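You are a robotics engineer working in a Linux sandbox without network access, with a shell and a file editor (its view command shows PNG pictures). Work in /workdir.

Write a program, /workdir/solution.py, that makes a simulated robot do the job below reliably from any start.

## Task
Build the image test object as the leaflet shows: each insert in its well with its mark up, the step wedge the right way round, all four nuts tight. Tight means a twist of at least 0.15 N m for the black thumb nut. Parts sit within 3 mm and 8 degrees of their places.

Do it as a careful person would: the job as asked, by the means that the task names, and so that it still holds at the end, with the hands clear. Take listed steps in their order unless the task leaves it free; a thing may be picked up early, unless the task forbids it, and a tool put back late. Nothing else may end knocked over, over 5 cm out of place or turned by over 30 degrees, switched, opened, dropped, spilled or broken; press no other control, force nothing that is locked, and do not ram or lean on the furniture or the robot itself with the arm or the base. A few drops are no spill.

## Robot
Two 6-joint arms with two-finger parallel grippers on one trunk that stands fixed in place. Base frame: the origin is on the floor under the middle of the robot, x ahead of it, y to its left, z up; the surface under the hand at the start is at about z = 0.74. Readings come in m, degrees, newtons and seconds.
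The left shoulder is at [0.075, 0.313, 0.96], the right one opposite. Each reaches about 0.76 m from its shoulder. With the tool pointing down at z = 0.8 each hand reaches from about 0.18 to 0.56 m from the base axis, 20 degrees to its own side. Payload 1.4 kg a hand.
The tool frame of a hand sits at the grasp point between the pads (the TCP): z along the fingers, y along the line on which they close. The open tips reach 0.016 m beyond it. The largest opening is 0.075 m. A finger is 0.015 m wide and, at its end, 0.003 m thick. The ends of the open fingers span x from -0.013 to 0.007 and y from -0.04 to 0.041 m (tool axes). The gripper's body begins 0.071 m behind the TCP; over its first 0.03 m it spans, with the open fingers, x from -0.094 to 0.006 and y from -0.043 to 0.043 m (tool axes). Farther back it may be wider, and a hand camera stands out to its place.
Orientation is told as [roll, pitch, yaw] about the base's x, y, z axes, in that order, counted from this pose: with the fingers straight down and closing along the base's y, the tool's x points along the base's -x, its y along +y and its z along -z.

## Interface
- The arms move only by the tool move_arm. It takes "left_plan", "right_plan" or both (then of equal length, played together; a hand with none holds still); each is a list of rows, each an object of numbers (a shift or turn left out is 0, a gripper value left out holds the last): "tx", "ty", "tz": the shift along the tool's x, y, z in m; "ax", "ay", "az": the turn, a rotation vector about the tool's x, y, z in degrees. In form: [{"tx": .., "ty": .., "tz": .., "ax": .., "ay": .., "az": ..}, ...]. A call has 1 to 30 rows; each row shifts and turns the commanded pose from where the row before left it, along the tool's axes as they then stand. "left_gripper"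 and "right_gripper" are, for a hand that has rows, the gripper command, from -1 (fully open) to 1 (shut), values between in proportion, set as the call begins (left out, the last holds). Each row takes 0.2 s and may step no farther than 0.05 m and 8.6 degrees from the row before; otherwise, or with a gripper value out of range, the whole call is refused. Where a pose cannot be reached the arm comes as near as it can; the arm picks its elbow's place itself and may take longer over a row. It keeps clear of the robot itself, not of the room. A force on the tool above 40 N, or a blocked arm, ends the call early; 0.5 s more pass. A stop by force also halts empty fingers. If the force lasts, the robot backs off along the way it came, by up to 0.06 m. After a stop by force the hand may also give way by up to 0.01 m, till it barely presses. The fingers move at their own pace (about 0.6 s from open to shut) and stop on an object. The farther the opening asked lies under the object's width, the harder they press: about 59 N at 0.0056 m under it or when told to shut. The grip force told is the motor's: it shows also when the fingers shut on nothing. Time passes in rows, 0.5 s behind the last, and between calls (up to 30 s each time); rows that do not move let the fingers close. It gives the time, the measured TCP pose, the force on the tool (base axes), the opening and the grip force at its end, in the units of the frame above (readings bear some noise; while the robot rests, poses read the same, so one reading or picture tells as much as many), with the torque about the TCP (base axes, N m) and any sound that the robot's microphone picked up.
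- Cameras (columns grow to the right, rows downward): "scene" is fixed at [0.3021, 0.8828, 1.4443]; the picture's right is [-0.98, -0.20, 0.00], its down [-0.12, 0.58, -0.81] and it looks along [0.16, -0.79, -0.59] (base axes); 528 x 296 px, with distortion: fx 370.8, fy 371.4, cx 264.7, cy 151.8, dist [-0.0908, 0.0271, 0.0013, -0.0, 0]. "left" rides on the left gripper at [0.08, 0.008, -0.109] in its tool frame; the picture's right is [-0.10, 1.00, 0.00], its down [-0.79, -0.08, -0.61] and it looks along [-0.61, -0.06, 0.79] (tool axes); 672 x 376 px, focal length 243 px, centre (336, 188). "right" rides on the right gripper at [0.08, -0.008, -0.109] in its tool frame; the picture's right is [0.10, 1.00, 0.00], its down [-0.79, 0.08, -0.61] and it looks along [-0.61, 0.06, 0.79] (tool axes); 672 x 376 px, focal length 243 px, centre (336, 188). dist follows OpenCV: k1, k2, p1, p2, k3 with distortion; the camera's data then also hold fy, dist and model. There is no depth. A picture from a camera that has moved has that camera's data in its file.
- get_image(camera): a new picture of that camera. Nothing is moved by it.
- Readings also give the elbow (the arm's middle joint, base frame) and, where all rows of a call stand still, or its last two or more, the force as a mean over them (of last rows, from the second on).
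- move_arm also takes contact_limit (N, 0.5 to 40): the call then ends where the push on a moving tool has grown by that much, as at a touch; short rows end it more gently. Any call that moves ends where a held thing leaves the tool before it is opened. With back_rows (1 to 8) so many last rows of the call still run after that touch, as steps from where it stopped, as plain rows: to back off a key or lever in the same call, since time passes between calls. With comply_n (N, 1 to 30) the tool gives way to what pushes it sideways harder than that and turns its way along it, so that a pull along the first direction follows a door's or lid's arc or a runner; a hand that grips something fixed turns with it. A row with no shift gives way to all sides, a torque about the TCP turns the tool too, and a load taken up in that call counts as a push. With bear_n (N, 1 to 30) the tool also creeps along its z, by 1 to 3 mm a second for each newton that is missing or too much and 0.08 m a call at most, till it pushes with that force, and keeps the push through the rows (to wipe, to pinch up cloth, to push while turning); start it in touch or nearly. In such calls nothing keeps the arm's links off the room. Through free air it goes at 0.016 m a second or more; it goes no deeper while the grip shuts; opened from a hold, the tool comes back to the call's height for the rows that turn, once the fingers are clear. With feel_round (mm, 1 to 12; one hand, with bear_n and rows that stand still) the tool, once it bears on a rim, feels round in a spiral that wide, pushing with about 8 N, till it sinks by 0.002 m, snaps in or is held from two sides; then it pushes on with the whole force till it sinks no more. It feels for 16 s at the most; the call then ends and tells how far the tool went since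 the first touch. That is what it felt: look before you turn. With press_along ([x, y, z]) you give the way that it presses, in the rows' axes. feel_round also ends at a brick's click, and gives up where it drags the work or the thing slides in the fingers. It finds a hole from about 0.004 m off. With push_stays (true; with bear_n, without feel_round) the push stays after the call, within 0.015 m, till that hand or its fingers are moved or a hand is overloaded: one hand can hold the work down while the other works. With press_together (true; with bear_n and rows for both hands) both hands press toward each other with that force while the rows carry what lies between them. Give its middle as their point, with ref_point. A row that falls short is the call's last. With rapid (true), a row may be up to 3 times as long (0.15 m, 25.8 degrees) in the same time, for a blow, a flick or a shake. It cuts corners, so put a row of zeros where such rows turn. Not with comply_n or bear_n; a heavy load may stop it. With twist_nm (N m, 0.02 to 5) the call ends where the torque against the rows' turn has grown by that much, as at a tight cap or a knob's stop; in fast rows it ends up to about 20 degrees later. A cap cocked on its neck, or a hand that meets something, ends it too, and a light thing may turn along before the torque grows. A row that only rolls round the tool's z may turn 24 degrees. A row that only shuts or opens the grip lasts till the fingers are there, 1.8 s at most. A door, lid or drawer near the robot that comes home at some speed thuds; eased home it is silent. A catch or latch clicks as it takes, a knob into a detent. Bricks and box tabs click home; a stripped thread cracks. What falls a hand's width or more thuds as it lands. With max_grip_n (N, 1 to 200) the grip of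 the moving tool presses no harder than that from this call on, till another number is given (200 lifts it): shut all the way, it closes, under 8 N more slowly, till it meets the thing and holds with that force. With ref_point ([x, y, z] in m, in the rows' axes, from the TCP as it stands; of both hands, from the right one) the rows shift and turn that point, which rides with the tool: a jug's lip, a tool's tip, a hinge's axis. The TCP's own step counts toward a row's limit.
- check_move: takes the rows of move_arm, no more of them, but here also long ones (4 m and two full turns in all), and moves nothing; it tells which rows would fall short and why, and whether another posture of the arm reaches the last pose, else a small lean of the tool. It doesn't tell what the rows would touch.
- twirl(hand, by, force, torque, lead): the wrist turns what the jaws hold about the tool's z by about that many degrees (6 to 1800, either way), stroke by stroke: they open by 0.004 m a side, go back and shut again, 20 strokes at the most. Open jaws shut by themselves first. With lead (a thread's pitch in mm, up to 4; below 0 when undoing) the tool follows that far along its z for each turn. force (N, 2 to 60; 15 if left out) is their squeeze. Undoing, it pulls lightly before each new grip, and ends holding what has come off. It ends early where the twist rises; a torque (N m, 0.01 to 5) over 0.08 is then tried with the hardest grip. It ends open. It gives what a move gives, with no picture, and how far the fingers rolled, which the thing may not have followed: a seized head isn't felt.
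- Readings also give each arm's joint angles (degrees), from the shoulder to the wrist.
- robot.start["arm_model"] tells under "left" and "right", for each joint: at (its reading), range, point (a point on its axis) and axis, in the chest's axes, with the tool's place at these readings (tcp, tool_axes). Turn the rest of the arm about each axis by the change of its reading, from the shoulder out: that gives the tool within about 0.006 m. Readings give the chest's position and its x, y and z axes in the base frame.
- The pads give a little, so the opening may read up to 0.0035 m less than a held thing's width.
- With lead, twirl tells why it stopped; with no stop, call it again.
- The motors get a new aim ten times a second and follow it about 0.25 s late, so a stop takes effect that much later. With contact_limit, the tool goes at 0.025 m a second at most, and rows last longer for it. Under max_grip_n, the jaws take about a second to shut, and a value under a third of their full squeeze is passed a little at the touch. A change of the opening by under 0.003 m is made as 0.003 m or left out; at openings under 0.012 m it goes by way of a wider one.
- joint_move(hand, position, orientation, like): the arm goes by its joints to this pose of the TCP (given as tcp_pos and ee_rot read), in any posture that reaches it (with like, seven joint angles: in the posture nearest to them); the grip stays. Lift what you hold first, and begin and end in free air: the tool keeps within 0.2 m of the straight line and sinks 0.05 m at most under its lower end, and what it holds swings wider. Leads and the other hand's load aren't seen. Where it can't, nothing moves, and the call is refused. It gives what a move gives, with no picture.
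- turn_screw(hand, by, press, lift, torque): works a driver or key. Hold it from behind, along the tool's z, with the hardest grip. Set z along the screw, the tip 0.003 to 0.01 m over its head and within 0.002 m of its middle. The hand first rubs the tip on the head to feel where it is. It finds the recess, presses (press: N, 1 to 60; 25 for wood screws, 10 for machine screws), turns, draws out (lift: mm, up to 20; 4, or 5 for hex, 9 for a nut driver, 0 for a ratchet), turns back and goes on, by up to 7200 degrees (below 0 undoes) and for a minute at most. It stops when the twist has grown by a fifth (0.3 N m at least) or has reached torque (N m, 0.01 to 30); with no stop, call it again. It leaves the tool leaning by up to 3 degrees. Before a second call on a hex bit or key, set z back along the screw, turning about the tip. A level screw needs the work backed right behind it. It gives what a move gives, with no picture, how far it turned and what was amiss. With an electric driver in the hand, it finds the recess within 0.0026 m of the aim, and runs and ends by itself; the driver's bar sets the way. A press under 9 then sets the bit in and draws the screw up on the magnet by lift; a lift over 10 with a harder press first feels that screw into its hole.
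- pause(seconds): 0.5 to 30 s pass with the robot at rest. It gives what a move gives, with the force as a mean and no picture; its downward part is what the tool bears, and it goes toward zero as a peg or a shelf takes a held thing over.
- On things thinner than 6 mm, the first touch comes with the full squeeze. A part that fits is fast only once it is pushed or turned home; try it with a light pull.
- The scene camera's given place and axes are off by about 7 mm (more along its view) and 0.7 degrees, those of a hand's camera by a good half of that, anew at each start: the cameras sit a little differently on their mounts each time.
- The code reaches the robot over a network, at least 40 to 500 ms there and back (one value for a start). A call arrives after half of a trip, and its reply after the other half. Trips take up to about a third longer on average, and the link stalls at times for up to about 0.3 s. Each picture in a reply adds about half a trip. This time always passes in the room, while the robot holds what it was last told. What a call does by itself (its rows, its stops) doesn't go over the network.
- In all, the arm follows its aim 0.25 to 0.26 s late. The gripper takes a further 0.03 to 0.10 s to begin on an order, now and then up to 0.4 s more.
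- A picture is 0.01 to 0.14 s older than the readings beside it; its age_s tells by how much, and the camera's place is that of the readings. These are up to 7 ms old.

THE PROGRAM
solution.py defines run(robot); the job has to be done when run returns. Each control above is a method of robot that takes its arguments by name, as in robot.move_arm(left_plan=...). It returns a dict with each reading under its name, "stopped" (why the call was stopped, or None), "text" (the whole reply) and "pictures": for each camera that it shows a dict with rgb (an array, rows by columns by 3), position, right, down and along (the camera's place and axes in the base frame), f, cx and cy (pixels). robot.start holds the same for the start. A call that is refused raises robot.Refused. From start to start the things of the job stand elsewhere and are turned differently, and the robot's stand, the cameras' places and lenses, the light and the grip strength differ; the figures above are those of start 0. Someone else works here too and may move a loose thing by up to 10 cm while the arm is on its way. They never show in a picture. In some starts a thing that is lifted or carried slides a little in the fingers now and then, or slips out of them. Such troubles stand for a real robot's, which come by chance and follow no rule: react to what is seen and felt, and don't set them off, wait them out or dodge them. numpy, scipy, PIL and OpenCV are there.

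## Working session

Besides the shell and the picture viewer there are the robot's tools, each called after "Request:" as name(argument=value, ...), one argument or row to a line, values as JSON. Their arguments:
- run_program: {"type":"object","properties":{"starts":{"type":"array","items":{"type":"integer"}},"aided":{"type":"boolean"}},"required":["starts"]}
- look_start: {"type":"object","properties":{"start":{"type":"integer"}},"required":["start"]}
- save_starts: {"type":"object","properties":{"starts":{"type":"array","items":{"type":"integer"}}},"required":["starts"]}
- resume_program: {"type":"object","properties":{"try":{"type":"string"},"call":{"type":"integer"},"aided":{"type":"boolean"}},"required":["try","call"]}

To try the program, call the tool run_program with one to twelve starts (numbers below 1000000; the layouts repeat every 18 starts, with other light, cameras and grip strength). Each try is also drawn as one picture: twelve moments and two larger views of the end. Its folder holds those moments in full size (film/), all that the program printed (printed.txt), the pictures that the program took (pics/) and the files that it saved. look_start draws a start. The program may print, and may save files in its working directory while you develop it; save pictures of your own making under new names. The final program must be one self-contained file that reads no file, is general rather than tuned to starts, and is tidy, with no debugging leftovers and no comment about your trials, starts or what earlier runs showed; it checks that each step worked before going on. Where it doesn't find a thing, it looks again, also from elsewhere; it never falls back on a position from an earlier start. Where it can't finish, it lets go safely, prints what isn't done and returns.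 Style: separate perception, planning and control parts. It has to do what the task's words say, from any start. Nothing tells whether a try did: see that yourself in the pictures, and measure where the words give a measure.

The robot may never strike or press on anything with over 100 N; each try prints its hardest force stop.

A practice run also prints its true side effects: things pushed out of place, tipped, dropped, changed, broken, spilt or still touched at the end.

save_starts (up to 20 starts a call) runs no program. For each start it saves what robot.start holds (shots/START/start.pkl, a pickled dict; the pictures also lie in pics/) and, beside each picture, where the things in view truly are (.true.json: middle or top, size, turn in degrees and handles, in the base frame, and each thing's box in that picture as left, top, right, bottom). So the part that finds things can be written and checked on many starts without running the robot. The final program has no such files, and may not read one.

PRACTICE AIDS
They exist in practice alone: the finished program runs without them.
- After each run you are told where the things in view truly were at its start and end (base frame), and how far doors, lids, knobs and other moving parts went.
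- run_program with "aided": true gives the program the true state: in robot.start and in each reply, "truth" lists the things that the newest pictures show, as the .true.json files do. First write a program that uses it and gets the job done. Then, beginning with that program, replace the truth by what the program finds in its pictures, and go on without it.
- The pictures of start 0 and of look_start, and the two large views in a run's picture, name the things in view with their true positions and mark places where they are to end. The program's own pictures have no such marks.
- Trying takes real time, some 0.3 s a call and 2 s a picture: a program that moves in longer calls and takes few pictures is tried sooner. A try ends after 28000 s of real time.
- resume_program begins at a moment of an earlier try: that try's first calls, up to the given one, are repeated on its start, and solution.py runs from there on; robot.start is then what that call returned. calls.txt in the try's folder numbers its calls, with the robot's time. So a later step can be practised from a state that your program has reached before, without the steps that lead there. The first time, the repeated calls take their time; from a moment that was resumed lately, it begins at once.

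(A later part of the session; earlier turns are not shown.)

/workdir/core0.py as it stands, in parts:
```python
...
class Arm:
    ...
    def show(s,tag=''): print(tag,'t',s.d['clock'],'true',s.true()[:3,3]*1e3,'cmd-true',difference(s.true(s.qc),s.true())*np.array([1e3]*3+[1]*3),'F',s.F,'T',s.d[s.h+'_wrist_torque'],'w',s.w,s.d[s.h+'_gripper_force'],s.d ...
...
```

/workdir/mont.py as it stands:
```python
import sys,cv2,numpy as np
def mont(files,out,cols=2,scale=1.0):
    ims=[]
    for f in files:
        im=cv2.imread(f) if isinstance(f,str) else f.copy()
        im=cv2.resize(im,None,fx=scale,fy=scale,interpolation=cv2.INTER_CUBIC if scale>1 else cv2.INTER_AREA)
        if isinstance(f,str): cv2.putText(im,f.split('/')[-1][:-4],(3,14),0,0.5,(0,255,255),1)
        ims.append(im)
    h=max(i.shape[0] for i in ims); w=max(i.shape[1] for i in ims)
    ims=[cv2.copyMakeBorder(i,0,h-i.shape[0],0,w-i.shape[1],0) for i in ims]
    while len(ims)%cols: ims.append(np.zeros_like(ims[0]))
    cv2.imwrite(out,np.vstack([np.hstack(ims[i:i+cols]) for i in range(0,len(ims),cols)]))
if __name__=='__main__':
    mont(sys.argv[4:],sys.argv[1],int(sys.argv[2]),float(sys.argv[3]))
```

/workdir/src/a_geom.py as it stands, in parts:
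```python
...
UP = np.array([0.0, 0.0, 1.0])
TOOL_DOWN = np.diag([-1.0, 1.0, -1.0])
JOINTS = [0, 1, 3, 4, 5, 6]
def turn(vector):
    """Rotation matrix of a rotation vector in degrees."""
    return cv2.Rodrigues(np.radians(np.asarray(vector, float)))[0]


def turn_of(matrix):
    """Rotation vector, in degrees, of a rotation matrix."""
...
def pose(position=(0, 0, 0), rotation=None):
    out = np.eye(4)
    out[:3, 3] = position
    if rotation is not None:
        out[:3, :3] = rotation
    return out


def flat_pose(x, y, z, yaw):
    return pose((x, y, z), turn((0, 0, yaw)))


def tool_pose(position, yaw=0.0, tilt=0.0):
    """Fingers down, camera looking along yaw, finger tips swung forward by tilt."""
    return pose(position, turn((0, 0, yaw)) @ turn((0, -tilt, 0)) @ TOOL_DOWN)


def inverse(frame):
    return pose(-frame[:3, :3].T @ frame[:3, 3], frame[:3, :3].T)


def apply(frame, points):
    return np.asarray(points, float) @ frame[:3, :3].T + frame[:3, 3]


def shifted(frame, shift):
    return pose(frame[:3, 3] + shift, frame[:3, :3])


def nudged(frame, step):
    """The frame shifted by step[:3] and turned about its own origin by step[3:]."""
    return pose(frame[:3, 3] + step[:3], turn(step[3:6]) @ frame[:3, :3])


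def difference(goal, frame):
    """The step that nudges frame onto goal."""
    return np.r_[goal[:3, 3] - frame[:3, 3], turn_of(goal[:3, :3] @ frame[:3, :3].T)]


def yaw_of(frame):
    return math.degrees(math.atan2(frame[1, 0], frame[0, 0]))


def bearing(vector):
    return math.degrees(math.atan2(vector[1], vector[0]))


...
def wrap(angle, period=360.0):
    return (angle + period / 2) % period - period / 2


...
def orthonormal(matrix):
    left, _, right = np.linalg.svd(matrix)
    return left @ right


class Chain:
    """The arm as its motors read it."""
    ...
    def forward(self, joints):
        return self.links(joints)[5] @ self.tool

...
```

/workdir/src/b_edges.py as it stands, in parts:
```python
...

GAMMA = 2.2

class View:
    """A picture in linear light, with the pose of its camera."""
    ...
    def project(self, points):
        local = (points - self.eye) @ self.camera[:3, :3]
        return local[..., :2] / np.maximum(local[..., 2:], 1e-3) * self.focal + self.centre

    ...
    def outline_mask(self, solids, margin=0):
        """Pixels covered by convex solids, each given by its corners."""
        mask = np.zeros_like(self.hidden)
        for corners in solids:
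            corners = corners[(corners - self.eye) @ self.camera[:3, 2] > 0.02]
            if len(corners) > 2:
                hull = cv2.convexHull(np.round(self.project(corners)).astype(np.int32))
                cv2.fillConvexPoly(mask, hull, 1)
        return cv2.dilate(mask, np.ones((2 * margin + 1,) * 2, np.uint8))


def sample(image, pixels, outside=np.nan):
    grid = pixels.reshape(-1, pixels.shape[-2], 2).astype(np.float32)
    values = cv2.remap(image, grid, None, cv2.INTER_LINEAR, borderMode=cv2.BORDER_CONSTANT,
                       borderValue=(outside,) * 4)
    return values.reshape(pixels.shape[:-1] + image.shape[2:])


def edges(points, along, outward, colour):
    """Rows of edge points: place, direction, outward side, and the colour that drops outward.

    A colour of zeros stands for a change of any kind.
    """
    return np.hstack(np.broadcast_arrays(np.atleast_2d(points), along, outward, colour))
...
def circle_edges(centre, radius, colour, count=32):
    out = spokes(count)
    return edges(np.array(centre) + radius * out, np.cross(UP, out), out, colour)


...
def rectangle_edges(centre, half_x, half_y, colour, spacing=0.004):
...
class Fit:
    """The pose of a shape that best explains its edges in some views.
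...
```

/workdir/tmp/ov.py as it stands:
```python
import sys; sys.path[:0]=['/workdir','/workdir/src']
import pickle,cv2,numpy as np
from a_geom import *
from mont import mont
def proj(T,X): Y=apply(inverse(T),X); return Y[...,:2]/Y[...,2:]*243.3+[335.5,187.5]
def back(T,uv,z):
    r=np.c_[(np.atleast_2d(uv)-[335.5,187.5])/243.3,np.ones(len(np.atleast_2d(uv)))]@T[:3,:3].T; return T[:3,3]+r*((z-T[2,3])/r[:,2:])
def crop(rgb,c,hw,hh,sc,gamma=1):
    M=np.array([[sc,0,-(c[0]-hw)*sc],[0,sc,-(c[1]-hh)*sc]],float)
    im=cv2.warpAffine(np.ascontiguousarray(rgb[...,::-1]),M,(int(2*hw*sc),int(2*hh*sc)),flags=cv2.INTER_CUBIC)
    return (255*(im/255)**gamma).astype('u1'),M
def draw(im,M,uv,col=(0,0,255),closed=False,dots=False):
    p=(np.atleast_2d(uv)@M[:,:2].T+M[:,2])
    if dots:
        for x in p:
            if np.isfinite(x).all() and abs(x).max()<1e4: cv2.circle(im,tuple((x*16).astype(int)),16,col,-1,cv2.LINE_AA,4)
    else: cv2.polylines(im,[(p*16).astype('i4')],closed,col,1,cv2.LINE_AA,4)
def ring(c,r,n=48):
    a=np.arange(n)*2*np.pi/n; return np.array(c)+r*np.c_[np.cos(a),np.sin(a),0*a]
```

View /workdir/tmp/m.png

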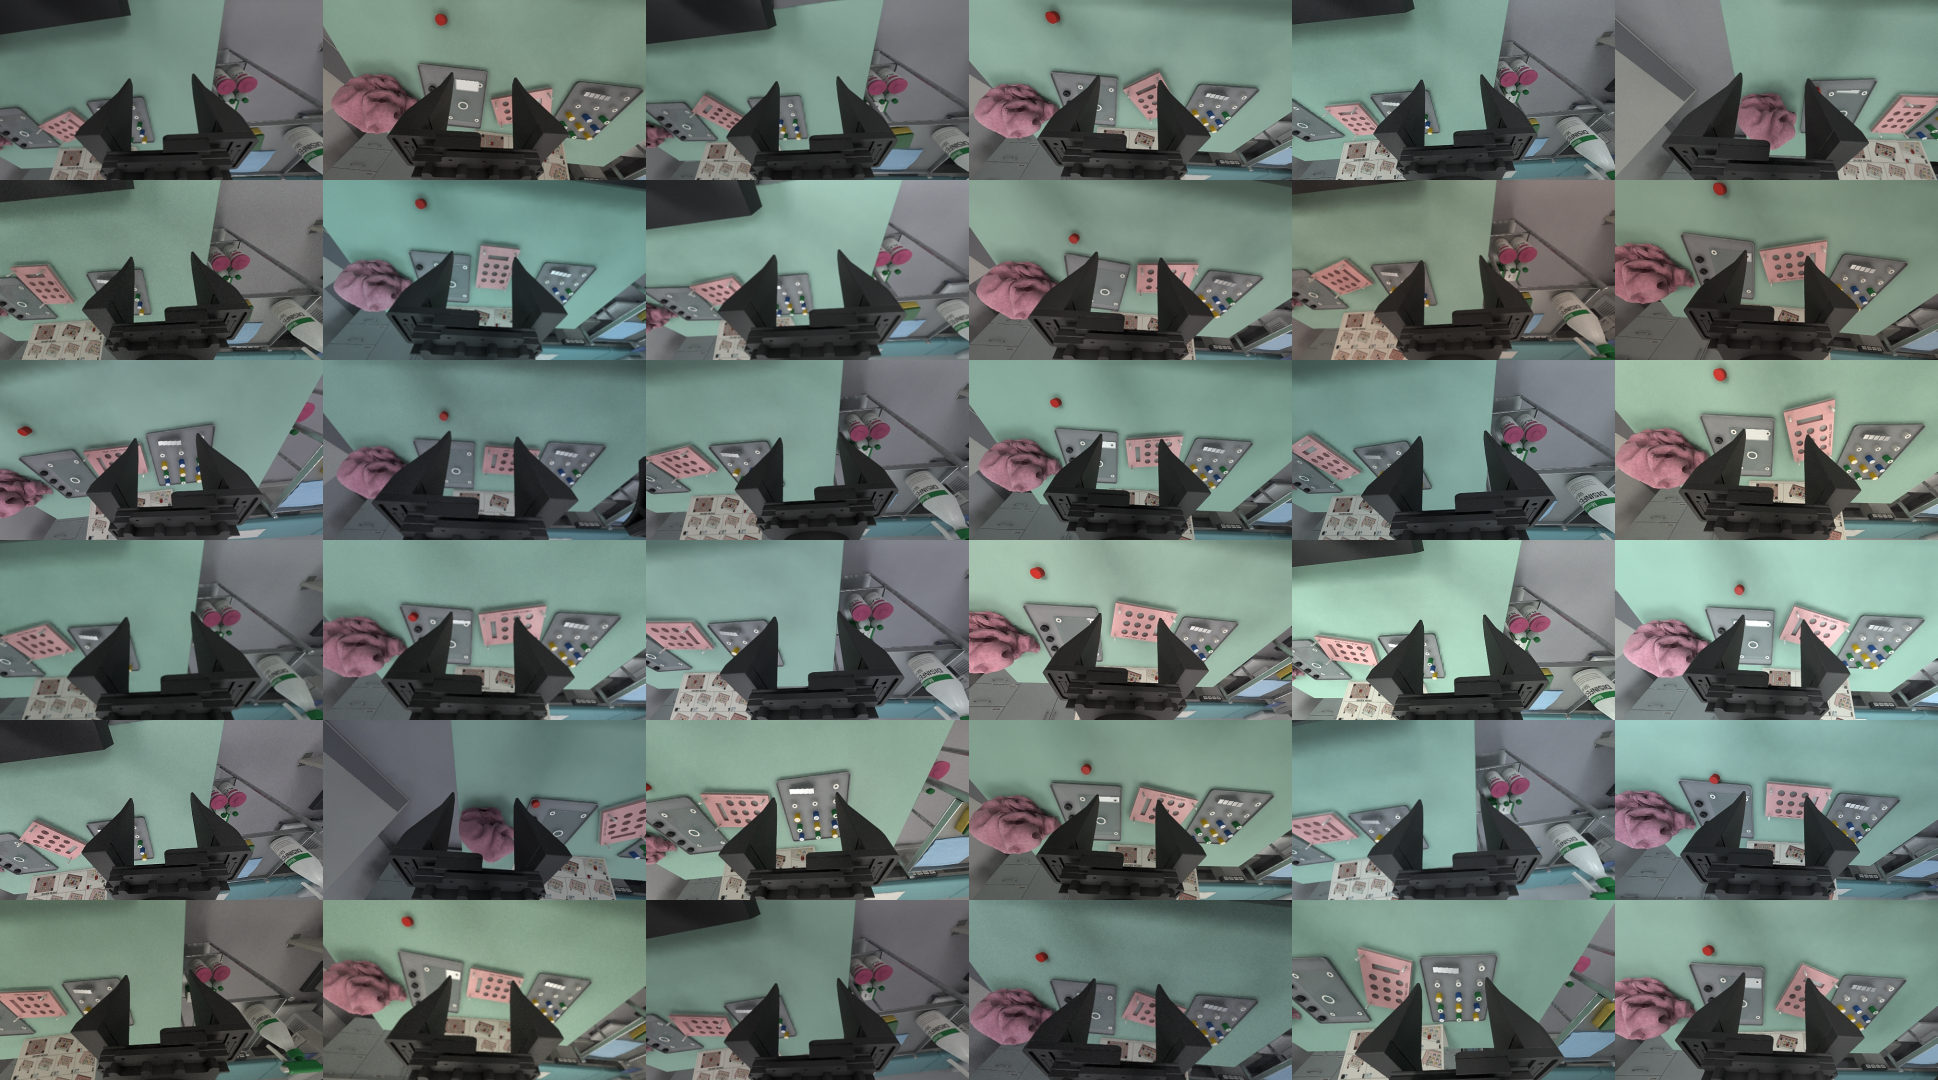

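```bash
cd /workdir && python3 - <<'EOF'
s=open('src/b_edges.py').read()
s=s.replace("GAMMA = 2.2","GAMMA = 2.6")
s=s.replace('''        return cv2.dilate(mask, np.ones((2 * margin + 1,) * 2, np.uint8))
''','''        return cv2.dilate(mask, np.ones((2 * margin + 1,) * 2, np.uint8))

    def from_above(self, grid):
        """Colours at a grid of points; not a number where they are out of sight."""
        pixels = self.project(grid)
        colours = sample(self.image, pixels)
        colours[sample(self.hidden, pixels, 1) > 0] = np.nan
        return colours


def level_grid(centre, half, cell, height):
    steps = np.arange(-round(half / cell), round(half / cell) + 1) * cell
    x, y = np.meshgrid(steps + centre[0], steps + centre[1])
    return np.dstack([x, y, np.full_like(x, height)])
''')
open('src/b_edges.py','w').write(s)
EOF
cat > src/c_plate.py <<'EOF'
from b_edges import *
TABLE = 0.74
PLATE_TOP = 0.76
PLATE_HALF = np.array([0.1, 0.0675])
WELL_RADIUS, WELL_DEPTH = 0.0115, 0.01
WELLS = [(-0.016 + 0.038 * column, 0.038 * row) for column in (-1, 0, 1) for row in (-1, 0, 1)]
SLOT, SLOT_HALF = (0.05925, 0.0), (0.00875, 0.03675)
STUDS = [(x, y) for x in (-0.086, 0.086) for y in (-0.054, 0.054)]
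STUD_RADIUS, STUD_HEIGHT = 0.003, 0.031
TABLE_COLOUR = np.array([0.72, 1.3, 0.98])
WORK_CENTRE = np.array([0.42, 0.0, TABLE])
PINK = (1, -0.3, 0)
ANY = (0, 0, 0)


def colour_gains(view):
    """White balance that gives the bare table its usual colour."""
    colours = view.from_above(level_grid(WORK_CENTRE - (0.08, 0, 0), 0.2, 0.005, TABLE))
    colours = colours[np.isfinite(colours).all(2)] + 1e-3
    shares = colours / colours.mean(1, keepdims=True)
    greenness = shares[:, 1] - shares[:, 0]
    return TABLE_COLOUR / np.median(shares[greenness >= np.percentile(greenness, 60)], 0)


def plate_shape(filled=()):
    """Edges of the plate's face; filled lists the wells that hold an insert."""
    holes = [circle_edges((*well, 0), WELL_RADIUS, ANY if well in filled else PINK, 24)
             for well in WELLS]
    holes = np.vstack(holes + [rectangle_edges((*SLOT, 0), *SLOT_HALF, PINK)])
    holes[:, 6:9] *= -1
    rows = np.vstack([holes, rectangle_edges((0, 0, 0), *PLATE_HALF, PINK)])
    return lambda eye: rows


def plate_template(cell, yaw, scale):
    x, y, _ = np.moveaxis(level_grid((0, 0), 0.135, cell, 0) @ turn((0, 0, yaw)) / scale, 2, 0)
    beyond = np.maximum(np.abs(x) - PLATE_HALF[0], np.abs(y) - PLATE_HALF[1])
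    template = np.select([beyond < 0, beyond < 0.014], [1.0, -1.0])
    for well in WELLS:
        template[np.hypot(x - well[0], y - well[1]) < WELL_RADIUS] = -2
    template[(np.abs(x - SLOT[0]) < SLOT_HALF[0]) & (np.abs(y) < SLOT_HALF[1])] = -2
    return np.float32(template / scale)


def plate_guesses(view, centre, distance, yaws):
    """The likeliest poses of the plate within some distance of centre, best first."""
    cell = 0.003
    grid = level_grid(centre, distance + 0.135, cell, PLATE_TOP)
    colours = view.from_above(grid)
    red, green = colours[..., 0], colours[..., 1]
    pink = np.nan_to_num(np.tanh(((red - green) / (red + green + 0.01) - 0.1) / 0.06))
    found = []
    for yaw in yaws:
        for scale in (0.9, 1.0, 1.1):
            template = plate_template(cell, yaw, scale)
            _, score, _, (column, row) = cv2.minMaxLoc(cv2.matchTemplate(pink, template, cv2.TM_CCORR))
            middle = grid[row + len(template) // 2, column + len(template) // 2]
            found.append((score, flat_pose(*(view.eye + (middle - view.eye) / scale), yaw)))
    return [guess for _, guess in sorted(found, key=lambda entry: -entry[0])[:4]]


def find_plate(view, centre, distance, yaws=range(0, 360, 6)):
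    """The plate's fit in a view whose camera is known only roughly; None if it does not show."""
    fits = [Fit([view], plate_shape(), guess, [0.02] * 3 + [5] * 3, (9, 7, 5, 4, 3, 2.5, 2, 2))
            for guess in plate_guesses(view, centre, distance, yaws)]
    best = max(fits, key=lambda fit: fit.support)
    return best if best.support > 130 and best.quality > 0.6 else None
EOF
cat > src/f_model.py <<'EOF'
from c_plate import *
STIFFNESS = np.radians([80.0, 80, 80, 10, 10, 10])
CAMERA_CUBE = np.array([(x, y, z) for x in (0.06, 0.11) for y in (-0.03, 0.03) for z in (-0.135, -0.09)])


def hand_solids(width):
    """The gripper at an opening as convex solids, in the tool frame."""
    solids = [np.array([(x, y, z) for x in (-0.094, 0.006) for y in (-0.046, 0.046)
                        for z in (-0.062, -0.11)])]
    for side in (1, -1):
        tip, knee, root = ([(x, side * (width / 2 + y), z) for x in (back, 0.006) for y in (0, thick)]
                           for z, back, thick in ((0.016, -0.005, 0.002), (-0.008, -0.024, 0.005),
                                                  (-0.068, -0.072, 0.026)))
        solids += [np.array(tip + knee), np.array(knee + root)]
    return solids


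def read_pose(reply, hand):
    roll, pitch, yaw = reply[hand + "_ee_rot"]
    rotation = turn((0, 0, yaw)) @ turn((0, pitch, 0)) @ turn((roll, 0, 0)) @ TOOL_DOWN
    return pose(reply[hand + "_tcp_pos"], rotation)


class ArmModel:
    """The arm as it truly is: its chain with joint offsets, a base shift and a camera mount."""

    SPREADS = np.array([0.3, 1, 1, 3, 3, 1.5] + [0.005] * 3 + [0.0025] * 3 + [0.5] * 3)

    def __init__(self, start, hand):
        self.chain = Chain(start, hand)
        self.side = 1 if hand == "left" else -1
        picture = start["pictures"][hand]
        axes = orthonormal(np.array([picture["right"], picture["down"], picture["along"]]).T)
        self.given_mount = inverse(read_pose(start, hand)) @ pose(picture["position"], axes)
        self.adjust(np.zeros(15))

    def adjust(self, errors):
        self.errors, self.offsets, self.shift = errors, errors[:6], errors[6:9]
        self.mount = nudged(self.given_mount, errors[9:])

    def tool(self, joints):
        return shifted(self.chain.forward(joints + self.offsets), self.shift)

    def camera(self, joints):
        return self.tool(joints) @ self.mount

    def azimuth(self, point):
        return bearing(point[:2] - self.chain.points[0, :2])

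    def distance(self, point):
        return np.linalg.norm(point[:2] - self.chain.points[0, :2])

    def solve(self, goal, seed=None, elbow=20, margin=3):
        """Joint readings that put the tool at goal with the elbow bent; None if there are none."""
        if seed is None:
            azimuth = self.azimuth(goal[:3, 3])
            seed = np.array([-azimuth, 45, 70, 60, 90, wrap(bearing(goal[:3, 1]) - 90 - azimuth)])
        joints = self.chain.solve(shifted(goal, -self.shift), seed + self.offsets)
        if joints is None:
            return None
        joints = joints - self.offsets
        low, high = self.chain.limits.T
        within = (joints > low + margin).all() and (joints < high - margin).all()
        return joints if within and joints[2] > elbow else None

    def lean(self, joints, force):
        """How far the soft joints must be aimed past their place to exert a force at the tool."""
        return np.degrees(self.chain.jacobian(joints + self.offsets)[1][:3].T @ force) / STIFFNESS


def calibrate(models, sightings):
    """Adjusts the arm models so that all sightings of the plate agree.

    A sighting holds an arm's model, its joints, the plate's pose in its camera and the number
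    of the place where the plate then lay. Returns each sighting's misfit and the last plate pose.
    """
    starts = {place: model.camera(joints) @ seen for model, joints, seen, place in sightings}
    weights = np.array([1 / 0.0007] * 3 + [1 / 0.2] * 3)

    def unpack(values):
        for model, errors in zip(models, values[:30].reshape(2, 15)):
            model.adjust(errors * model.SPREADS)
        return {place: flat_pose(*(start[:2, 3] + 0.001 * step[:2]), PLATE_TOP, yaw_of(start) + step[2])
                for (place, start), step in zip(starts.items(), values[30:].reshape(-1, 3))}

    def misfits(values):
        plates = unpack(values)
        return np.concatenate([difference(model.camera(joints) @ seen, plates[place]) * weights
                               for model, joints, seen, place in sightings] + [values[:30]])

    first = np.concatenate([model.errors / model.SPREADS for model in models] + [np.zeros(3 * len(starts))])
    result = least_squares(misfits, first, loss="soft_l1", f_scale=2, xtol=1e-4, ftol=1e-4)
    plates = unpack(result.x)
    return np.linalg.norm(result.fun[:-30].reshape(-1, 6), axis=1), plates[sightings[-1][3]]


def viewpoint(model, target, height, yaw):
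    """Joints from which the camera, that high above target, sees it clear of the fingers."""
    for tilt in range(0, 45, 5):
        tool = tool_pose((0, 0, 0), yaw, tilt)
        ray = tool[:3, :3] @ (-0.3, 0, 0.95)
        eye = target - ray * height / -ray[2]
        joints = model.solve(shifted(tool, eye - tool[:3, :3] @ model.mount[:3, 3]), elbow=28)
        if joints is not None:
            return joints
    return None
EOF
cat > src/h_arm.py <<'EOF'
from f_model import *
OPEN = 0.075


class Halted(Exception):
    """A move ended before its last row."""


class Arm:
    """Moves one arm along joint paths, making up for the friction in its joints."""

    def __init__(self, robot, hand):
        self.robot, self.hand = robot, hand
        self.model = ArmModel(robot.start, hand)
        self.gains = np.ones(3)
        self.lags = np.array([[-0.33, -0.7, -0.45, -0.35, -0.45, -0.42], [0.27, 0.7, 0.35, 0.4, 0.45, 0.42]])
        self.load = np.zeros(3)
        self.read(robot.start)
        self.anchor()

    def read(self, reply):
        self.reply = reply
        joints = np.array(reply[self.hand + "_joint angles"])[JOINTS]
        tool, jacobian = self.model.chain.jacobian(joints)
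        weights = np.array([1000.0] * 3 + [1] * 3)
        system = np.vstack([jacobian * weights[:, None], np.eye(6)])
        wanted = np.r_[difference(read_pose(reply, self.hand), tool) * weights, np.zeros(6)]
        self.joints = joints + np.linalg.lstsq(system, wanted, rcond=None)[0]
        self.width = reply[self.hand + "_grip_width"]

    @property
    def tool(self):
        return self.model.tool(self.joints)

    def anchor(self):
        """Sets the commanded pose to the present one, so that it is known exactly."""
        reply, hand = self.reply, self.hand
        self.command, self.aim, self.lead = read_pose(reply, hand), self.joints, np.zeros(6)
        self.read(self.robot.joint_move(hand=hand, position=list(reply[hand + "_tcp_pos"]),
                                        orientation=list(reply[hand + "_ee_rot"]),
                                        like=list(reply[hand + "_joint angles"])))

    def commands(self, path, pushes, relax):
        """Joint commands that lead the path by friction and by the forces to be exerted."""
        middle, band = self.lags.mean(0), np.diff(self.lags, axis=0)[0] / 2
        commands = []
        for joints, push in zip(path, np.broadcast_to(pushes, (len(path), 3))):
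            step = joints - self.aim
            self.aim, self.lead = joints, np.where(np.abs(step) > 0.01, np.sign(step), self.lead)
            rest = joints + middle + self.model.lean(joints, push + self.load)
            commands.append(rest + band * self.lead)
        if relax:
            commands += [commands[-1], rest]
            self.lead = np.zeros(6)
        return commands

    def rows(self, commands, scale):
        """The rows for joint commands, rounded as the robot rounds them, with the poses they give."""
        rows, reached = [], self.command
        for joints in commands:
            start, goal = reached, self.model.chain.forward(joints)
            whole = difference(goal, start)
            count = int(max(np.linalg.norm(whole[:3]) / 0.049, np.linalg.norm(whole[3:]) / 8.5) / scale) + 1
            for part in range(1, count + 1):
                step = inverse(reached) @ nudged(start, whole * part / count)
                shift, spin = np.round(step[:3, 3], 4), np.round(turn_of(step[:3, :3]), 2)
                reached = reached @ pose(shift, turn(spin))
                row = dict(zip(("tx", "ty", "tz", "ax", "ay", "az"), np.r_[shift, spin].tolist()))
                rows.append((row, reached))
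        return rows

    def play(self, path, width=None, push=0.0, relax=True, **options):
        rows = self.rows(self.commands(path, push, relax), 3 if options.get("rapid") else 1)
        if width is not None:
            options[self.hand + "_gripper"] = float(np.clip(1 - 2 * width / OPEN, -1, 1))
        for first in range(0, len(rows), 30):
            plan, poses = zip(*rows[first:first + 30])
            self.read(self.robot.move_arm(**{self.hand + "_plan": list(plan)}, **options))
            self.command = poses[-1]
            if self.reply["stopped"] or "out of reach" in self.reply["text"]:
                self.command, self.aim = read_pose(self.reply, self.hand), self.joints
                raise Halted(self.reply["stopped"] or "out of reach")

    def sweep(self, goal, start=None):
        """A smooth joint path that does not sag below the line between its ends."""
        start = self.aim if start is None else start
        tools = [self.model.tool(start + (goal - start) * share) for share in np.linspace(0, 1, 7)]
        steps = np.array([difference(after, before) for before, after in zip(tools, tools[1:])])
        length = np.maximum(np.linalg.norm(steps[:, :3], axis=1) / 0.036, np.linalg.norm(steps[:, 3:], axis=1) / 7)
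        path = []
        for share in eased(6 * length.max()):
            joints = start + (goal - start) * share
            tool = self.model.tool(joints)
            sag = tools[0][2, 3] + share * (tools[-1][2, 3] - tools[0][2, 3]) - tool[2, 3]
            raised = self.model.solve(shifted(tool, sag * UP), joints) if sag > 0.002 else None
            path.append(joints if raised is None else raised)
        return path

    def look(self):
        picture = self.robot.get_image(camera=self.hand)["pictures"][self.hand]
        view = View(picture, self.model.camera(self.joints), self.gains)
        view.joints, view.model = self.joints, self.model
        view.hidden = view.outline_mask([apply(self.tool, solid) for solid in hand_solids(self.width)], 7)
        return view


def eased(steps):
    """Shares of a way that is that many full steps long, slow at both ends."""
    count = max(1, math.ceil(steps) + 1)
    sizes = np.minimum(1, np.minimum((np.arange(count) + 1) / 2, (count - np.arange(count) - 0.3) / 2))
    while steps / sizes.sum() > 1:
        sizes = np.insert(sizes, len(sizes) // 2, 1)
    return np.cumsum(sizes) / sizes.sum()
EOF
python3 - <<'EOF'
s=open('/workdir/src/f_model.py').read()
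s=s.replace("return np.degrees(self.chain.jacobian(joints + self.offsets)[1][:3].T @ force) / STIFFNESS","return np.degrees(self.chain.jacobian(joints + self.offsets)[1][:3].T @ force) / STIFFNESS")
open('/workdir/src/f_model.py','w').write(s)
EOF
cat > devlog.py <<'EOF'
"""Development-only logging: wraps the robot and Arm.look."""
import pickle, time, cv2, numpy as np
LOG=[]; CALLS=[0]; LAST={}
class Spy:
    def __init__(s,r): s.r=r; s.start=r.start; s.Refused=r.Refused
    def __getattr__(s,n):
        f=getattr(s.r,n)
        def g(**k):
            CALLS[0]+=1; d=f(**k); LAST[n]=d; LAST['any']=d
            if 'clock' in d: LAST['clock']=d['clock']
            return d
        return g
def hook(Arm):
    look=Arm.look
    def look2(s,*a,**k):
        v=look(s,*a,**k); d=LAST['get_image']; import sys
        f=sys._getframe(1); tag=f.f_code.co_name+'<'+f.f_back.f_code.co_name
        v.index=len(LOG)
        LOG.append(dict(tag=tag,h=s.hand,q=s.joints,w=s.width,png=cv2.imencode('.png',d['pictures'][s.hand]['rgb'])[1],f=v.focal,cam=v.camera,tool=s.tool,gains=s.gains,errors=s.model.errors,truth=d.get('truth'),call=CALLS[0],clock=LAST.get('clock')))
        return v
    Arm.look=look2
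def save(**k): pickle.dump(dict(log=LOG,**k),open('log.pkl','wb'))
EOF
cat > solution.py <<'EOF'
import sys; sys.path[:0]=['/workdir','/workdir/src']
from h_arm import *
import devlog; devlog.hook(Arm)
np.set_printoptions(precision=2,suppress=True,linewidth=200)
def run(robot):
    robot=devlog.Spy(robot); arms=[Arm(robot,h) for h in ('left','right')]; S=[]; moves=[]
    def go(a,q):
        q0=a.aim; a.play(a.sweep(q)); moves.append((a.hand,q0,q,a.joints))
    def park(a): go(a,np.array([-a.model.side*25,15,90,70,90,0.]))
    try:
        park(arms[1]); P=None
        for a in arms:
            m=a.model
            go(a,viewpoint(m,np.array([.47,0,.76]),.27,m.azimuth(WORK_CENTRE)+m.side*30)); v=a.look(); a.gains=colour_gains(v); v.image*=np.float32(a.gains); devlog.LOG[-1]['gains']=a.gains
            f=find_plate(v,WORK_CENTRE,.2); print(a.hand,a.gains,f and (round(f.support),round(f.quality,2)))
            P=f.pose; S.append((m,a.joints,inverse(v.camera)@f.pose,0)); _,P=calibrate([x.model for x in arms],S); az=m.azimuth(P[:3,3])
            for dy,h in ((75,.19),(25,.15),(-25,.2),(-75,.17)):
                q=viewpoint(m,P[:3,3],h,az+m.side*dy)
                if q is None: print('no view'); continue
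                go(a,q); v=a.look(); f=find_plate(v,P[:3,3],.04,yaw_of(P)+np.arange(-8,9,4))
                if f: S.append((m,a.joints,inverse(v.camera)@f.pose,0)); r,P=calibrate([x.model for x in arms],S)
                else: print('miss')
            print(r,m.errors[:6],m.errors[6:12]*1e3,m.errors[12:])
            for tg,h,dy in (((.3,m.side*.12,.74),.28,0),((.53,m.side*.25,.75),.25,0),((.58,m.side*.27,.75),.2,60),((.47,m.side*.25,.75),.17,-50),((.45,m.side*.25,.75),.17,90)):
                tg=np.array(tg); q=viewpoint(m,tg,h,m.azimuth(tg)+dy)
                if q is None: print('no view',tg); continue
                go(a,q); a.look()
            park(a)
    finally: devlog.save(moves=moves,errors=[a.model.errors for a in arms],start=robot.start)
EOF
python3 - <<'EOF'
import sys,pickle; sys.path[:0]=['/workdir','/workdir/src']
from h_arm import *
st=pickle.load(open('/workdir/shots/3/start.pkl','rb'))
for h in ('left','right'):
    m=ArmModel(st,h); print(m.chain.axes[0],m.chain.zero); q=viewpoint(m,np.array([.47,0,.76]),.27,m.azimuth(WORK_CENTRE)+m.side*30); print(q,m.tool(q)[:3,3], m.lean(q,np.array([0,0,-1.])),m.lean(q,np.array([1,0,0.])))
    print(m.tool(np.array([-m.side*25,15,90,70,90,0.]))[:3,3])
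print(eased(0.2),eased(1),eased(3.2),eased(8))
EOF
```

```text
[ 0.  0. -1.] [-40.45   4.77  98.27  76.75  90.45 -40.34]
[38.45614167 53.23108019 35.92121378 82.04513533 94.77518027 28.28520823] [ 4.27026984e-01 -3.75934834e-04  9.36981610e-01] [ 0.00000000e+00  3.25311545e-01  1.73822455e-01 -7.75917600e-03
  3.96686220e-02 -2.17573074e-06] [-0.21512842 -0.01285356 -0.10146869 -1.09681599  0.60144776 -0.04290657]
[0.34786323 0.43419938 0.96625716]
[0. 0. 1.] [42.14 13.07 84.76 82.14 89.54 41.99]
[38.71517785 53.25726981 36.3216047  81.64977717 94.81987177 28.54148605] [0.42602712 0.0023988  0.93508298] [ 0.00000000e+00  3.25703988e-01  1.74145019e-01 -7.79325990e-03
  3.96696003e-02  1.87282992e-05] [-0.21657719 -0.01386782 -0.1021178  -1.09289923  0.6049882  -0.04309332]
[ 0.34784481 -0.16576199  0.96628435]
[0.58823529 1.        ] [0.27027027 0.81081081 1.        ] [0.13513514 0.40540541 0.67567568 0.90540541 1.        ] [0.05747126 0.17241379 0.28735632 0.40229885 0.51724138 0.63218391
 0.74712644 0.86206897 0.95977011 1.        ]
```

```bash
cd /workdir && python3 - <<'EOF'
s=open('/workdir/src/f_model.py').read()
s=s.replace("""            seed = np.array([-azimuth, 45, 70, 60, 90, wrap(bearing(goal[:3, 1]) - 90 - azimuth)])
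""","""            roll = wrap(bearing(goal[:3, 1]) - 90 - azimuth)
            seed = np.array([-self.side * azimuth, 45, 70, 60, 90, self.side * roll])
""")
open('/workdir/src/f_model.py','w').write(s)
s=open('solution.py').read().replace("[-a.model.side*25,15","[-25,15"); open('solution.py','w').write(s)
EOF
```

```text
(no output)
```

Request:
run_program(
  starts=[4,5,7,12],
  aided=true,
)

```text
start 4: the program ran to its end; ended at 86 s after 41 calls; force stops 0; side effects: none; picture: runs/014_start4/film.png
truly, at the start (base frame, m): pink insert plate middle [0.463, 0.134, 0.766], turned 98.0 degrees; blue fibre insert middle [0.545, 0.39, 0.758], turned -90.0 degrees; yellow speck insert middle [0.649, 0.456, 0.758], turned -90.0 degrees; green mass insert middle [0.597, 0.324, 0.758], turned -90.0 degrees; green mass insert middle [0.649, 0.39, 0.758], turned -90.0 degrees; blue fibre insert middle [0.597, 0.456, 0.758], turned -90.0 degrees; yellow speck insert middle [0.545, 0.324, 0.758], turned -90.0 degrees; yellow speck insert middle [0.597, 0.39, 0.758], turned -90.0 degrees; green mass insert middle [0.545, 0.456, 0.758], turned -90.0 degrees; blue fibre insert middle [0.649, 0.324, 0.758], turned -90.0 degrees; step wedge middle [0.441, 0.354, 0.758], turned 0.0 degrees; clear cover plate middle [0.556, -0.079, 0.753], turned -4.0 degrees; red contrast plug middle [0.35, -0.17, 0.751], turned -40.0 degrees; white spacer middle [0.493, 0.456, 0.753], turned -90.0 degrees; white spacer middle [0.493, 0.39, 0.753], turned -90.0 degrees; white spacer middle [0.493, 0.324, 0.753], turned -90.0 degrees
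truly, at the end (base frame, m): pink insert plate middle [0.463, 0.134, 0.766], turned 98.0 degrees; blue fibre insert middle [0.545, 0.39, 0.758], turned -90.0 degrees; yellow speck insert middle [0.649, 0.456, 0.758], turned -90.0 degrees; green mass insert middle [0.597, 0.324, 0.758], turned -90.0 degrees; green mass insert middle [0.649, 0.39, 0.758], turned -90.0 degrees; blue fibre insert middle [0.597, 0.456, 0.758], turned -90.0 degrees; yellow speck insert middle [0.545, 0.324, 0.758], turned -90.0 degrees; yellow speck insert middle [0.597, 0.39, 0.758], turned -90.0 degrees; green mass insert middle [0.545, 0.456, 0.758], turned -90.0 degrees; blue fibre insert middle [0.649, 0.324, 0.758], turned -90.0 degrees; step wedge middle [0.441, 0.354, 0.758], turned 0.0 degrees; clear cover plate middle [0.556, -0.079, 0.753], turned -4.0 degrees; red contrast plug middle [0.35, -0.17, 0.751], turned -40.0 degrees; white spacer middle [0.493, 0.456, 0.753], turned -90.0 degrees; white spacer middle [0.493, 0.39, 0.753], turned -90.0 degrees; white spacer middle [0.532, 0.364, 0.753], turned -59.0 degrees
left [0.98 1.05 0.95] (298, np.float64(0.87))
[2.69 1.86 2.43 1.01 1.34] [ 0.    0.05 -0.02 -0.61 -2.08 -1.8 ] [ 0.    0.   -1.05 -6.81  1.64  0.03] [-0.06  0.07  0.02]
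right [0.88 1.06 1.02] (376, np.float64(0.91))
no view
no view
[2.84 1.99 2.47 1.05 1.33 1.45 2.1  1.42] [-0.19 -0.02  1.11 -0.85  0.12 -2.57] [ 0.04 -0.13 -0.11 -1.69  2.63  1.04] [-0.01 -0.37 -0.45]

start 5: the program ran to its end; ended at 88 s after 43 calls; force stops 0; side effects: none; picture: runs/014_start5/film.png
truly, at the start (base frame, m): pink insert plate middle [0.462, -0.017, 0.766], turned 108.0 degrees; blue fibre insert middle [0.545, 0.24, 0.758], turned -90.0 degrees; yellow speck insert middle [0.649, 0.306, 0.758], turned -90.0 degrees; green mass insert middle [0.597, 0.174, 0.758], turned -90.0 degrees; green mass insert middle [0.649, 0.24, 0.758], turned -90.0 degrees; blue fibre insert middle [0.597, 0.306, 0.758], turned -90.0 degrees; yellow speck insert middle [0.545, 0.174, 0.758], turned -90.0 degrees; yellow speck insert middle [0.597, 0.24, 0.758], turned -90.0 degrees; green mass insert middle [0.545, 0.306, 0.758], turned -90.0 degrees; blue fibre insert middle [0.649, 0.174, 0.758], turned -90.0 degrees; step wedge middle [0.441, 0.204, 0.758], turned 0.0 degrees; clear cover plate middle [0.545, -0.226, 0.753], turned 0.0 degrees; red contrast plug middle [0.282, -0.229, 0.751], turned 0.0 degrees; white spacer middle [0.493, 0.306, 0.753], turned -90.0 degrees; white spacer middle [0.493, 0.24, 0.753], turned -90.0 degrees; white spacer middle [0.493, 0.174, 0.753], turned -90.0 degrees
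truly, at the end (base frame, m): pink insert plate middle [0.462, -0.017, 0.766], turned 108.0 degrees; blue fibre insert middle [0.545, 0.24, 0.758], turned -90.0 degrees; yellow speck insert middle [0.649, 0.306, 0.758], turned -90.0 degrees; green mass insert middle [0.597, 0.174, 0.758], turned -90.0 degrees; green mass insert middle [0.649, 0.24, 0.758], turned -90.0 degrees; blue fibre insert middle [0.597, 0.306, 0.758], turned -90.0 degrees; yellow speck insert middle [0.545, 0.174, 0.758], turned -90.0 degrees; yellow speck insert middle [0.597, 0.24, 0.758], turned -90.0 degrees; green mass insert middle [0.545, 0.306, 0.758], turned -90.0 degrees; blue fibre insert middle [0.649, 0.174, 0.758], turned -90.0 degrees; step wedge middle [0.441, 0.204, 0.758], turned 0.0 degrees; clear cover plate middle [0.545, -0.226, 0.753], turned 0.0 degrees; red contrast plug middle [0.282, -0.229, 0.751], turned 0.0 degrees; white spacer middle [0.493, 0.306, 0.753], turned -90.0 degrees; white spacer middle [0.493, 0.24, 0.753], turned -90.0 degrees; white spacer middle [0.441, 0.306, 0.753], turned -90.0 degrees
left [0.79 1.05 1.15] (375, np.float64(0.91))
no view
[1.39 0.68 1.18 0.78] [-0.    0.36  0.18  0.34 -0.82 -1.57] [ 0.   -0.    4.59  6.87  3.2  -3.5 ] [ 0.04 -0.1  -0.06]
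right [0.83 1.04 1.1 ] (370, np.float64(0.88))
[1.53 0.72 1.13 0.86 1.58 1.47 1.5  1.25 1.06] [-0.03  0.15 -0.05  0.55  1.72 -0.33] [-2.09  0.65  1.02 -2.78  1.35 -1.22] [-0.1   0.21 -0.13]

start 7: the program ran to its end; ended at 78 s after 41 calls; force stops 0; side effects: none; picture: runs/014_start7/film.png
truly, at the start (base frame, m): pink insert plate middle [0.478, -0.064, 0.766], turned -81.0 degrees; blue fibre insert middle [0.545, 0.19, 0.758], turned -90.0 degrees; yellow speck insert middle [0.649, 0.256, 0.758], turned -90.0 degrees; green mass insert middle [0.597, 0.124, 0.758], turned -90.0 degrees; green mass insert middle [0.649, 0.19, 0.758], turned -90.0 degrees; blue fibre insert middle [0.597, 0.256, 0.758], turned -90.0 degrees; yellow speck insert middle [0.545, 0.124, 0.758], turned -90.0 degrees; yellow speck insert middle [0.597, 0.19, 0.758], turned -90.0 degrees; green mass insert middle [0.545, 0.256, 0.758], turned -90.0 degrees; blue fibre insert middle [0.649, 0.124, 0.758], turned -90.0 degrees; step wedge middle [0.441, 0.154, 0.758], turned 0.0 degrees; clear cover plate middle [0.545, -0.276, 0.753], turned 0.0 degrees; red contrast plug middle [0.319, -0.384, 0.751], turned 58.0 degrees; white spacer middle [0.493, 0.256, 0.753], turned -90.0 degrees; white spacer middle [0.493, 0.19, 0.753], turned -90.0 degrees; white spacer middle [0.493, 0.124, 0.753], turned -90.0 degrees
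truly, at the end (base frame, m): pink insert plate middle [0.478, -0.064, 0.766], turned -81.0 degrees; blue fibre insert middle [0.545, 0.19, 0.758], turned -90.0 degrees; yellow speck insert middle [0.649, 0.256, 0.758], turned -90.0 degrees; green mass insert middle [0.597, 0.124, 0.758], turned -90.0 degrees; green mass insert middle [0.649, 0.19, 0.758], turned -90.0 degrees; blue fibre insert middle [0.597, 0.256, 0.758], turned -90.0 degrees; yellow speck insert middle [0.545, 0.124, 0.758], turned -90.0 degrees; yellow speck insert middle [0.597, 0.19, 0.758], turned -90.0 degrees; green mass insert middle [0.545, 0.256, 0.758], turned -90.0 degrees; blue fibre insert middle [0.649, 0.124, 0.758], turned -90.0 degrees; clear cover plate middle [0.545, -0.276, 0.753], turned 0.0 degrees; red contrast plug middle [0.319, -0.384, 0.751], turned 58.0 degrees; white spacer middle [0.493, 0.256, 0.753], turned -90.0 degrees; white spacer middle [0.493, 0.19, 0.753], turned -90.0 degrees; white spacer middle [0.441, 0.256, 0.753], turned -90.0 degrees; black thumb nut middle [0.597, -0.384, 0.751], turned -90.0 degrees
left [1.   1.05 0.94] (361, np.float64(0.89))
no view
no view
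[1.56 1.64 0.5 ] [ 0.    0.26  0.78 -2.   -0.88 -0.82] [ 0.    0.    6.58  2.28 -1.8  -4.9 ] [ 0.22 -0.2   0.26]
right [1.03 1.02 0.96] (359, np.float64(0.87))
[1.67 1.85 0.65 1.58 1.77 1.33 1.17 1.37] [-0.28 -0.11  0.22  2.04  0.11  1.2 ] [ 5.6  -2.01 -0.13  3.89  0.55 -0.06] [-0.11  0.08  0.05]

start 12: the program ran to its end; ended at 99 s after 41 calls; force stops 0; side effects: none; picture: runs/014_start12/film.png
truly, at the start (base frame, m): pink insert plate middle [0.477, 0.081, 0.766], turned 33.0 degrees; blue fibre insert middle [0.545, 0.336, 0.758], turned -90.0 degrees; yellow speck insert middle [0.65, 0.402, 0.758], turned -90.0 degrees; green mass insert middle [0.597, 0.27, 0.758], turned -90.0 degrees; green mass insert middle [0.649, 0.336, 0.758], turned -90.0 degrees; blue fibre insert middle [0.598, 0.402, 0.758], turned -90.0 degrees; yellow speck insert middle [0.545, 0.27, 0.758], turned -90.0 degrees; yellow speck insert middle [0.597, 0.336, 0.758], turned -90.0 degrees; green mass insert middle [0.546, 0.402, 0.758], turned -90.0 degrees; blue fibre insert middle [0.649, 0.27, 0.758], turned -90.0 degrees; step wedge middle [0.441, 0.301, 0.758], turned 0.0 degrees; clear cover plate middle [0.545, -0.126, 0.753], turned 0.0 degrees; red contrast plug middle [0.42, -0.255, 0.755], turned 78.0 degrees; white spacer middle [0.494, 0.403, 0.753], turned -90.0 degrees; white spacer middle [0.442, 0.403, 0.753], turned -90.0 degrees; black thumb nut middle [0.649, -0.234, 0.751], turned -90.0 degrees
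truly, at the end (base frame, m): pink insert plate middle [0.477, 0.081, 0.766], turned 33.0 degrees; blue fibre insert middle [0.545, 0.336, 0.758], turned -90.0 degrees; yellow speck insert middle [0.65, 0.402, 0.758], turned -90.0 degrees; green mass insert middle [0.597, 0.27, 0.758], turned -90.0 degrees; green mass insert middle [0.649, 0.336, 0.758], turned -90.0 degrees; blue fibre insert middle [0.598, 0.402, 0.758], turned -90.0 degrees; yellow speck insert middle [0.545, 0.27, 0.758], turned -90.0 degrees; yellow speck insert middle [0.597, 0.336, 0.758], turned -90.0 degrees; green mass insert middle [0.546, 0.402, 0.758], turned -90.0 degrees; blue fibre insert middle [0.649, 0.27, 0.758], turned -90.0 degrees; step wedge middle [0.441, 0.301, 0.758], turned 0.0 degrees; clear cover plate middle [0.545, -0.126, 0.753], turned 0.0 degrees; red contrast plug middle [0.42, -0.255, 0.755], turned 78.0 degrees; white spacer middle [0.494, 0.403, 0.753], turned -90.0 degrees; white spacer middle [0.493, 0.337, 0.753], turned -90.0 degrees; white spacer middle [0.493, 0.271, 0.753], turned -90.0 degrees
left [0.93 1.07 0.96] (361, np.float64(0.95))
[1.72 1.14 1.12 0.84 0.75] [ 0.   -0.07 -0.54 -1.93  3.34 -0.02] [ 0.   -0.   -0.    1.28 -1.07 -2.44] [-0.36  0.03  0.1 ]
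right [1.05 1.08 0.88] (369, np.float64(0.91))
no view
no view
[1.79 1.06 1.18 0.82 0.83 1.27 1.25 1.08] [ 0.02  0.56  0.16 -2.52  2.    0.3 ] [ 0.85  5.23  1.   -2.76  1.22  0.69] [-0.2   0.11 -0.05]
```

```bash
cd /workdir && cat > dl.py <<'EOF'
"""dev: load logs"""
import sys,pickle,glob; sys.path[:0]=['/workdir','/workdir/src','/workdir/tmp']
from ov import crop,draw,ring,mont
import importlib,os
for f in sorted(os.listdir('/workdir/src')):
    if f.endswith('.py'): globals().update({k:v for k,v in vars(importlib.import_module(f[:-3])).items() if not k.startswith('__')})
np.set_printoptions(precision=2,suppress=True,linewidth=200)
def load(run):
    D=pickle.load(open(glob.glob('/workdir/runs/%s*/log.pkl'%run)[0] if not run.endswith('pkl') else run,'rb'))
    for l in D['log']: l['rgb']=cv2.imdecode(l['png'],1)
    return D
def mkview(l,D=None):
    cam,tool=l['cam'],l['tool']
    if D:
        m=ArmModel(D['start'],l['h']); m.adjust(D['errors'][l['h']=='right']); cam,tool=m.camera(l['q']),m.tool(l['q'])
    v=View(dict(rgb=l['rgb'],f=l['f'],cx=336,cy=188),cam,l['gains']); v.hidden=v.outline_mask([apply(tool,s) for s in hand_solids(l['w'])],7); v.tool=tool; v.l=l
    return v
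def show(v): return (255*np.clip(v.image,0,1)**(1/2.6)).astype('u1')
EOF
python3 - <<'EOF'
import sys; sys.path.insert(0,'/workdir')
from dl import *
ims=[]
for s in (4,5,7,12):
    D=load('014_start%d'%s)
    for h in ('left','right'):
        M=[(np.sign(q-q0)*(abs(q-q0)>2),q-r) for hh,q0,q,r in D['moves'] if hh==h]; sg=np.array([m[0] for m in M]); e=np.array([m[1] for m in M])
        print(s,h,'neg',np.array([e[sg[:,j]<0,j].mean() for j in range(6)]),'pos',np.array([e[sg[:,j]>0,j].mean() for j in range(6)]),'sd',np.array([(e[sg[:,j]<0,j].std()+e[sg[:,j]>0,j].std())/2 for j in range(6)]))
    L=[l for l in D['log'] if l['h']=='left']
    ims+=[show(mkview(l,D))[:260,:,::-1] for l in (L[-4],L[-2],L[-1])]
mont(ims,'/workdir/tmp/m.png',3,1)
EOF
```

```text
4 left neg [ 0.03 -0.14  0.33  0.01  0.04  0.07] pos [ 0.04 -0.09  0.   -0.25 -0.07 -0.08] sd [0.08 0.29 0.58 0.26 0.08 0.12]
4 right neg [ 0.04 -0.03  0.2   0.14  0.19  0.18] pos [ 0.07 -0.02 -0.07 -0.16 -0.01  0.03] sd [0.1  0.21 0.24 0.24 0.1  0.12]
5 left neg [-0.02 -0.18  0.28  0.02  0.23 -0.1 ] pos [-0.    0.07  0.08 -0.24 -0.05 -0.01] sd [0.08 0.17 0.18 0.16 0.07 0.08]
5 right neg [-0.08 -0.18  0.38  0.07 -0.03  0.09] pos [ 0.1  -0.43 -0.08 -0.4  -0.02 -0.11] sd [0.08 0.49 0.56 0.28 0.05 0.13]
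7 left neg [ 0.02 -0.12  0.26 -0.09  0.   -0.01] pos [ 0.08 -0.09  0.09  0.03 -0.01 -0.04] sd [0.03 0.34 0.59 0.25 0.09 0.04]
7 right neg [ 0.05 -0.1   0.42  0.08  0.22 -0.02] pos [ 0.01 -0.14 -0.36 -0.28 -0.08  0.06] sd [0.1  0.32 0.45 0.29 0.09 0.11]
12 left neg [-0.02 -0.05 -0.57  0.04  0.07  0.09] pos [ 0.07  0.14 -0.2   0.14  0.   -0.05] sd [0.03 0.15 0.56 0.31 0.07 0.09]
12 right neg [ 0.06  0.02 -0.09  0.16 -0.05  0.03] pos [ 0.08 -0.   -0.14  0.05  0.01 -0.08] sd [0.05 0.17 0.36 0.34 0.11 0.1 ]
```

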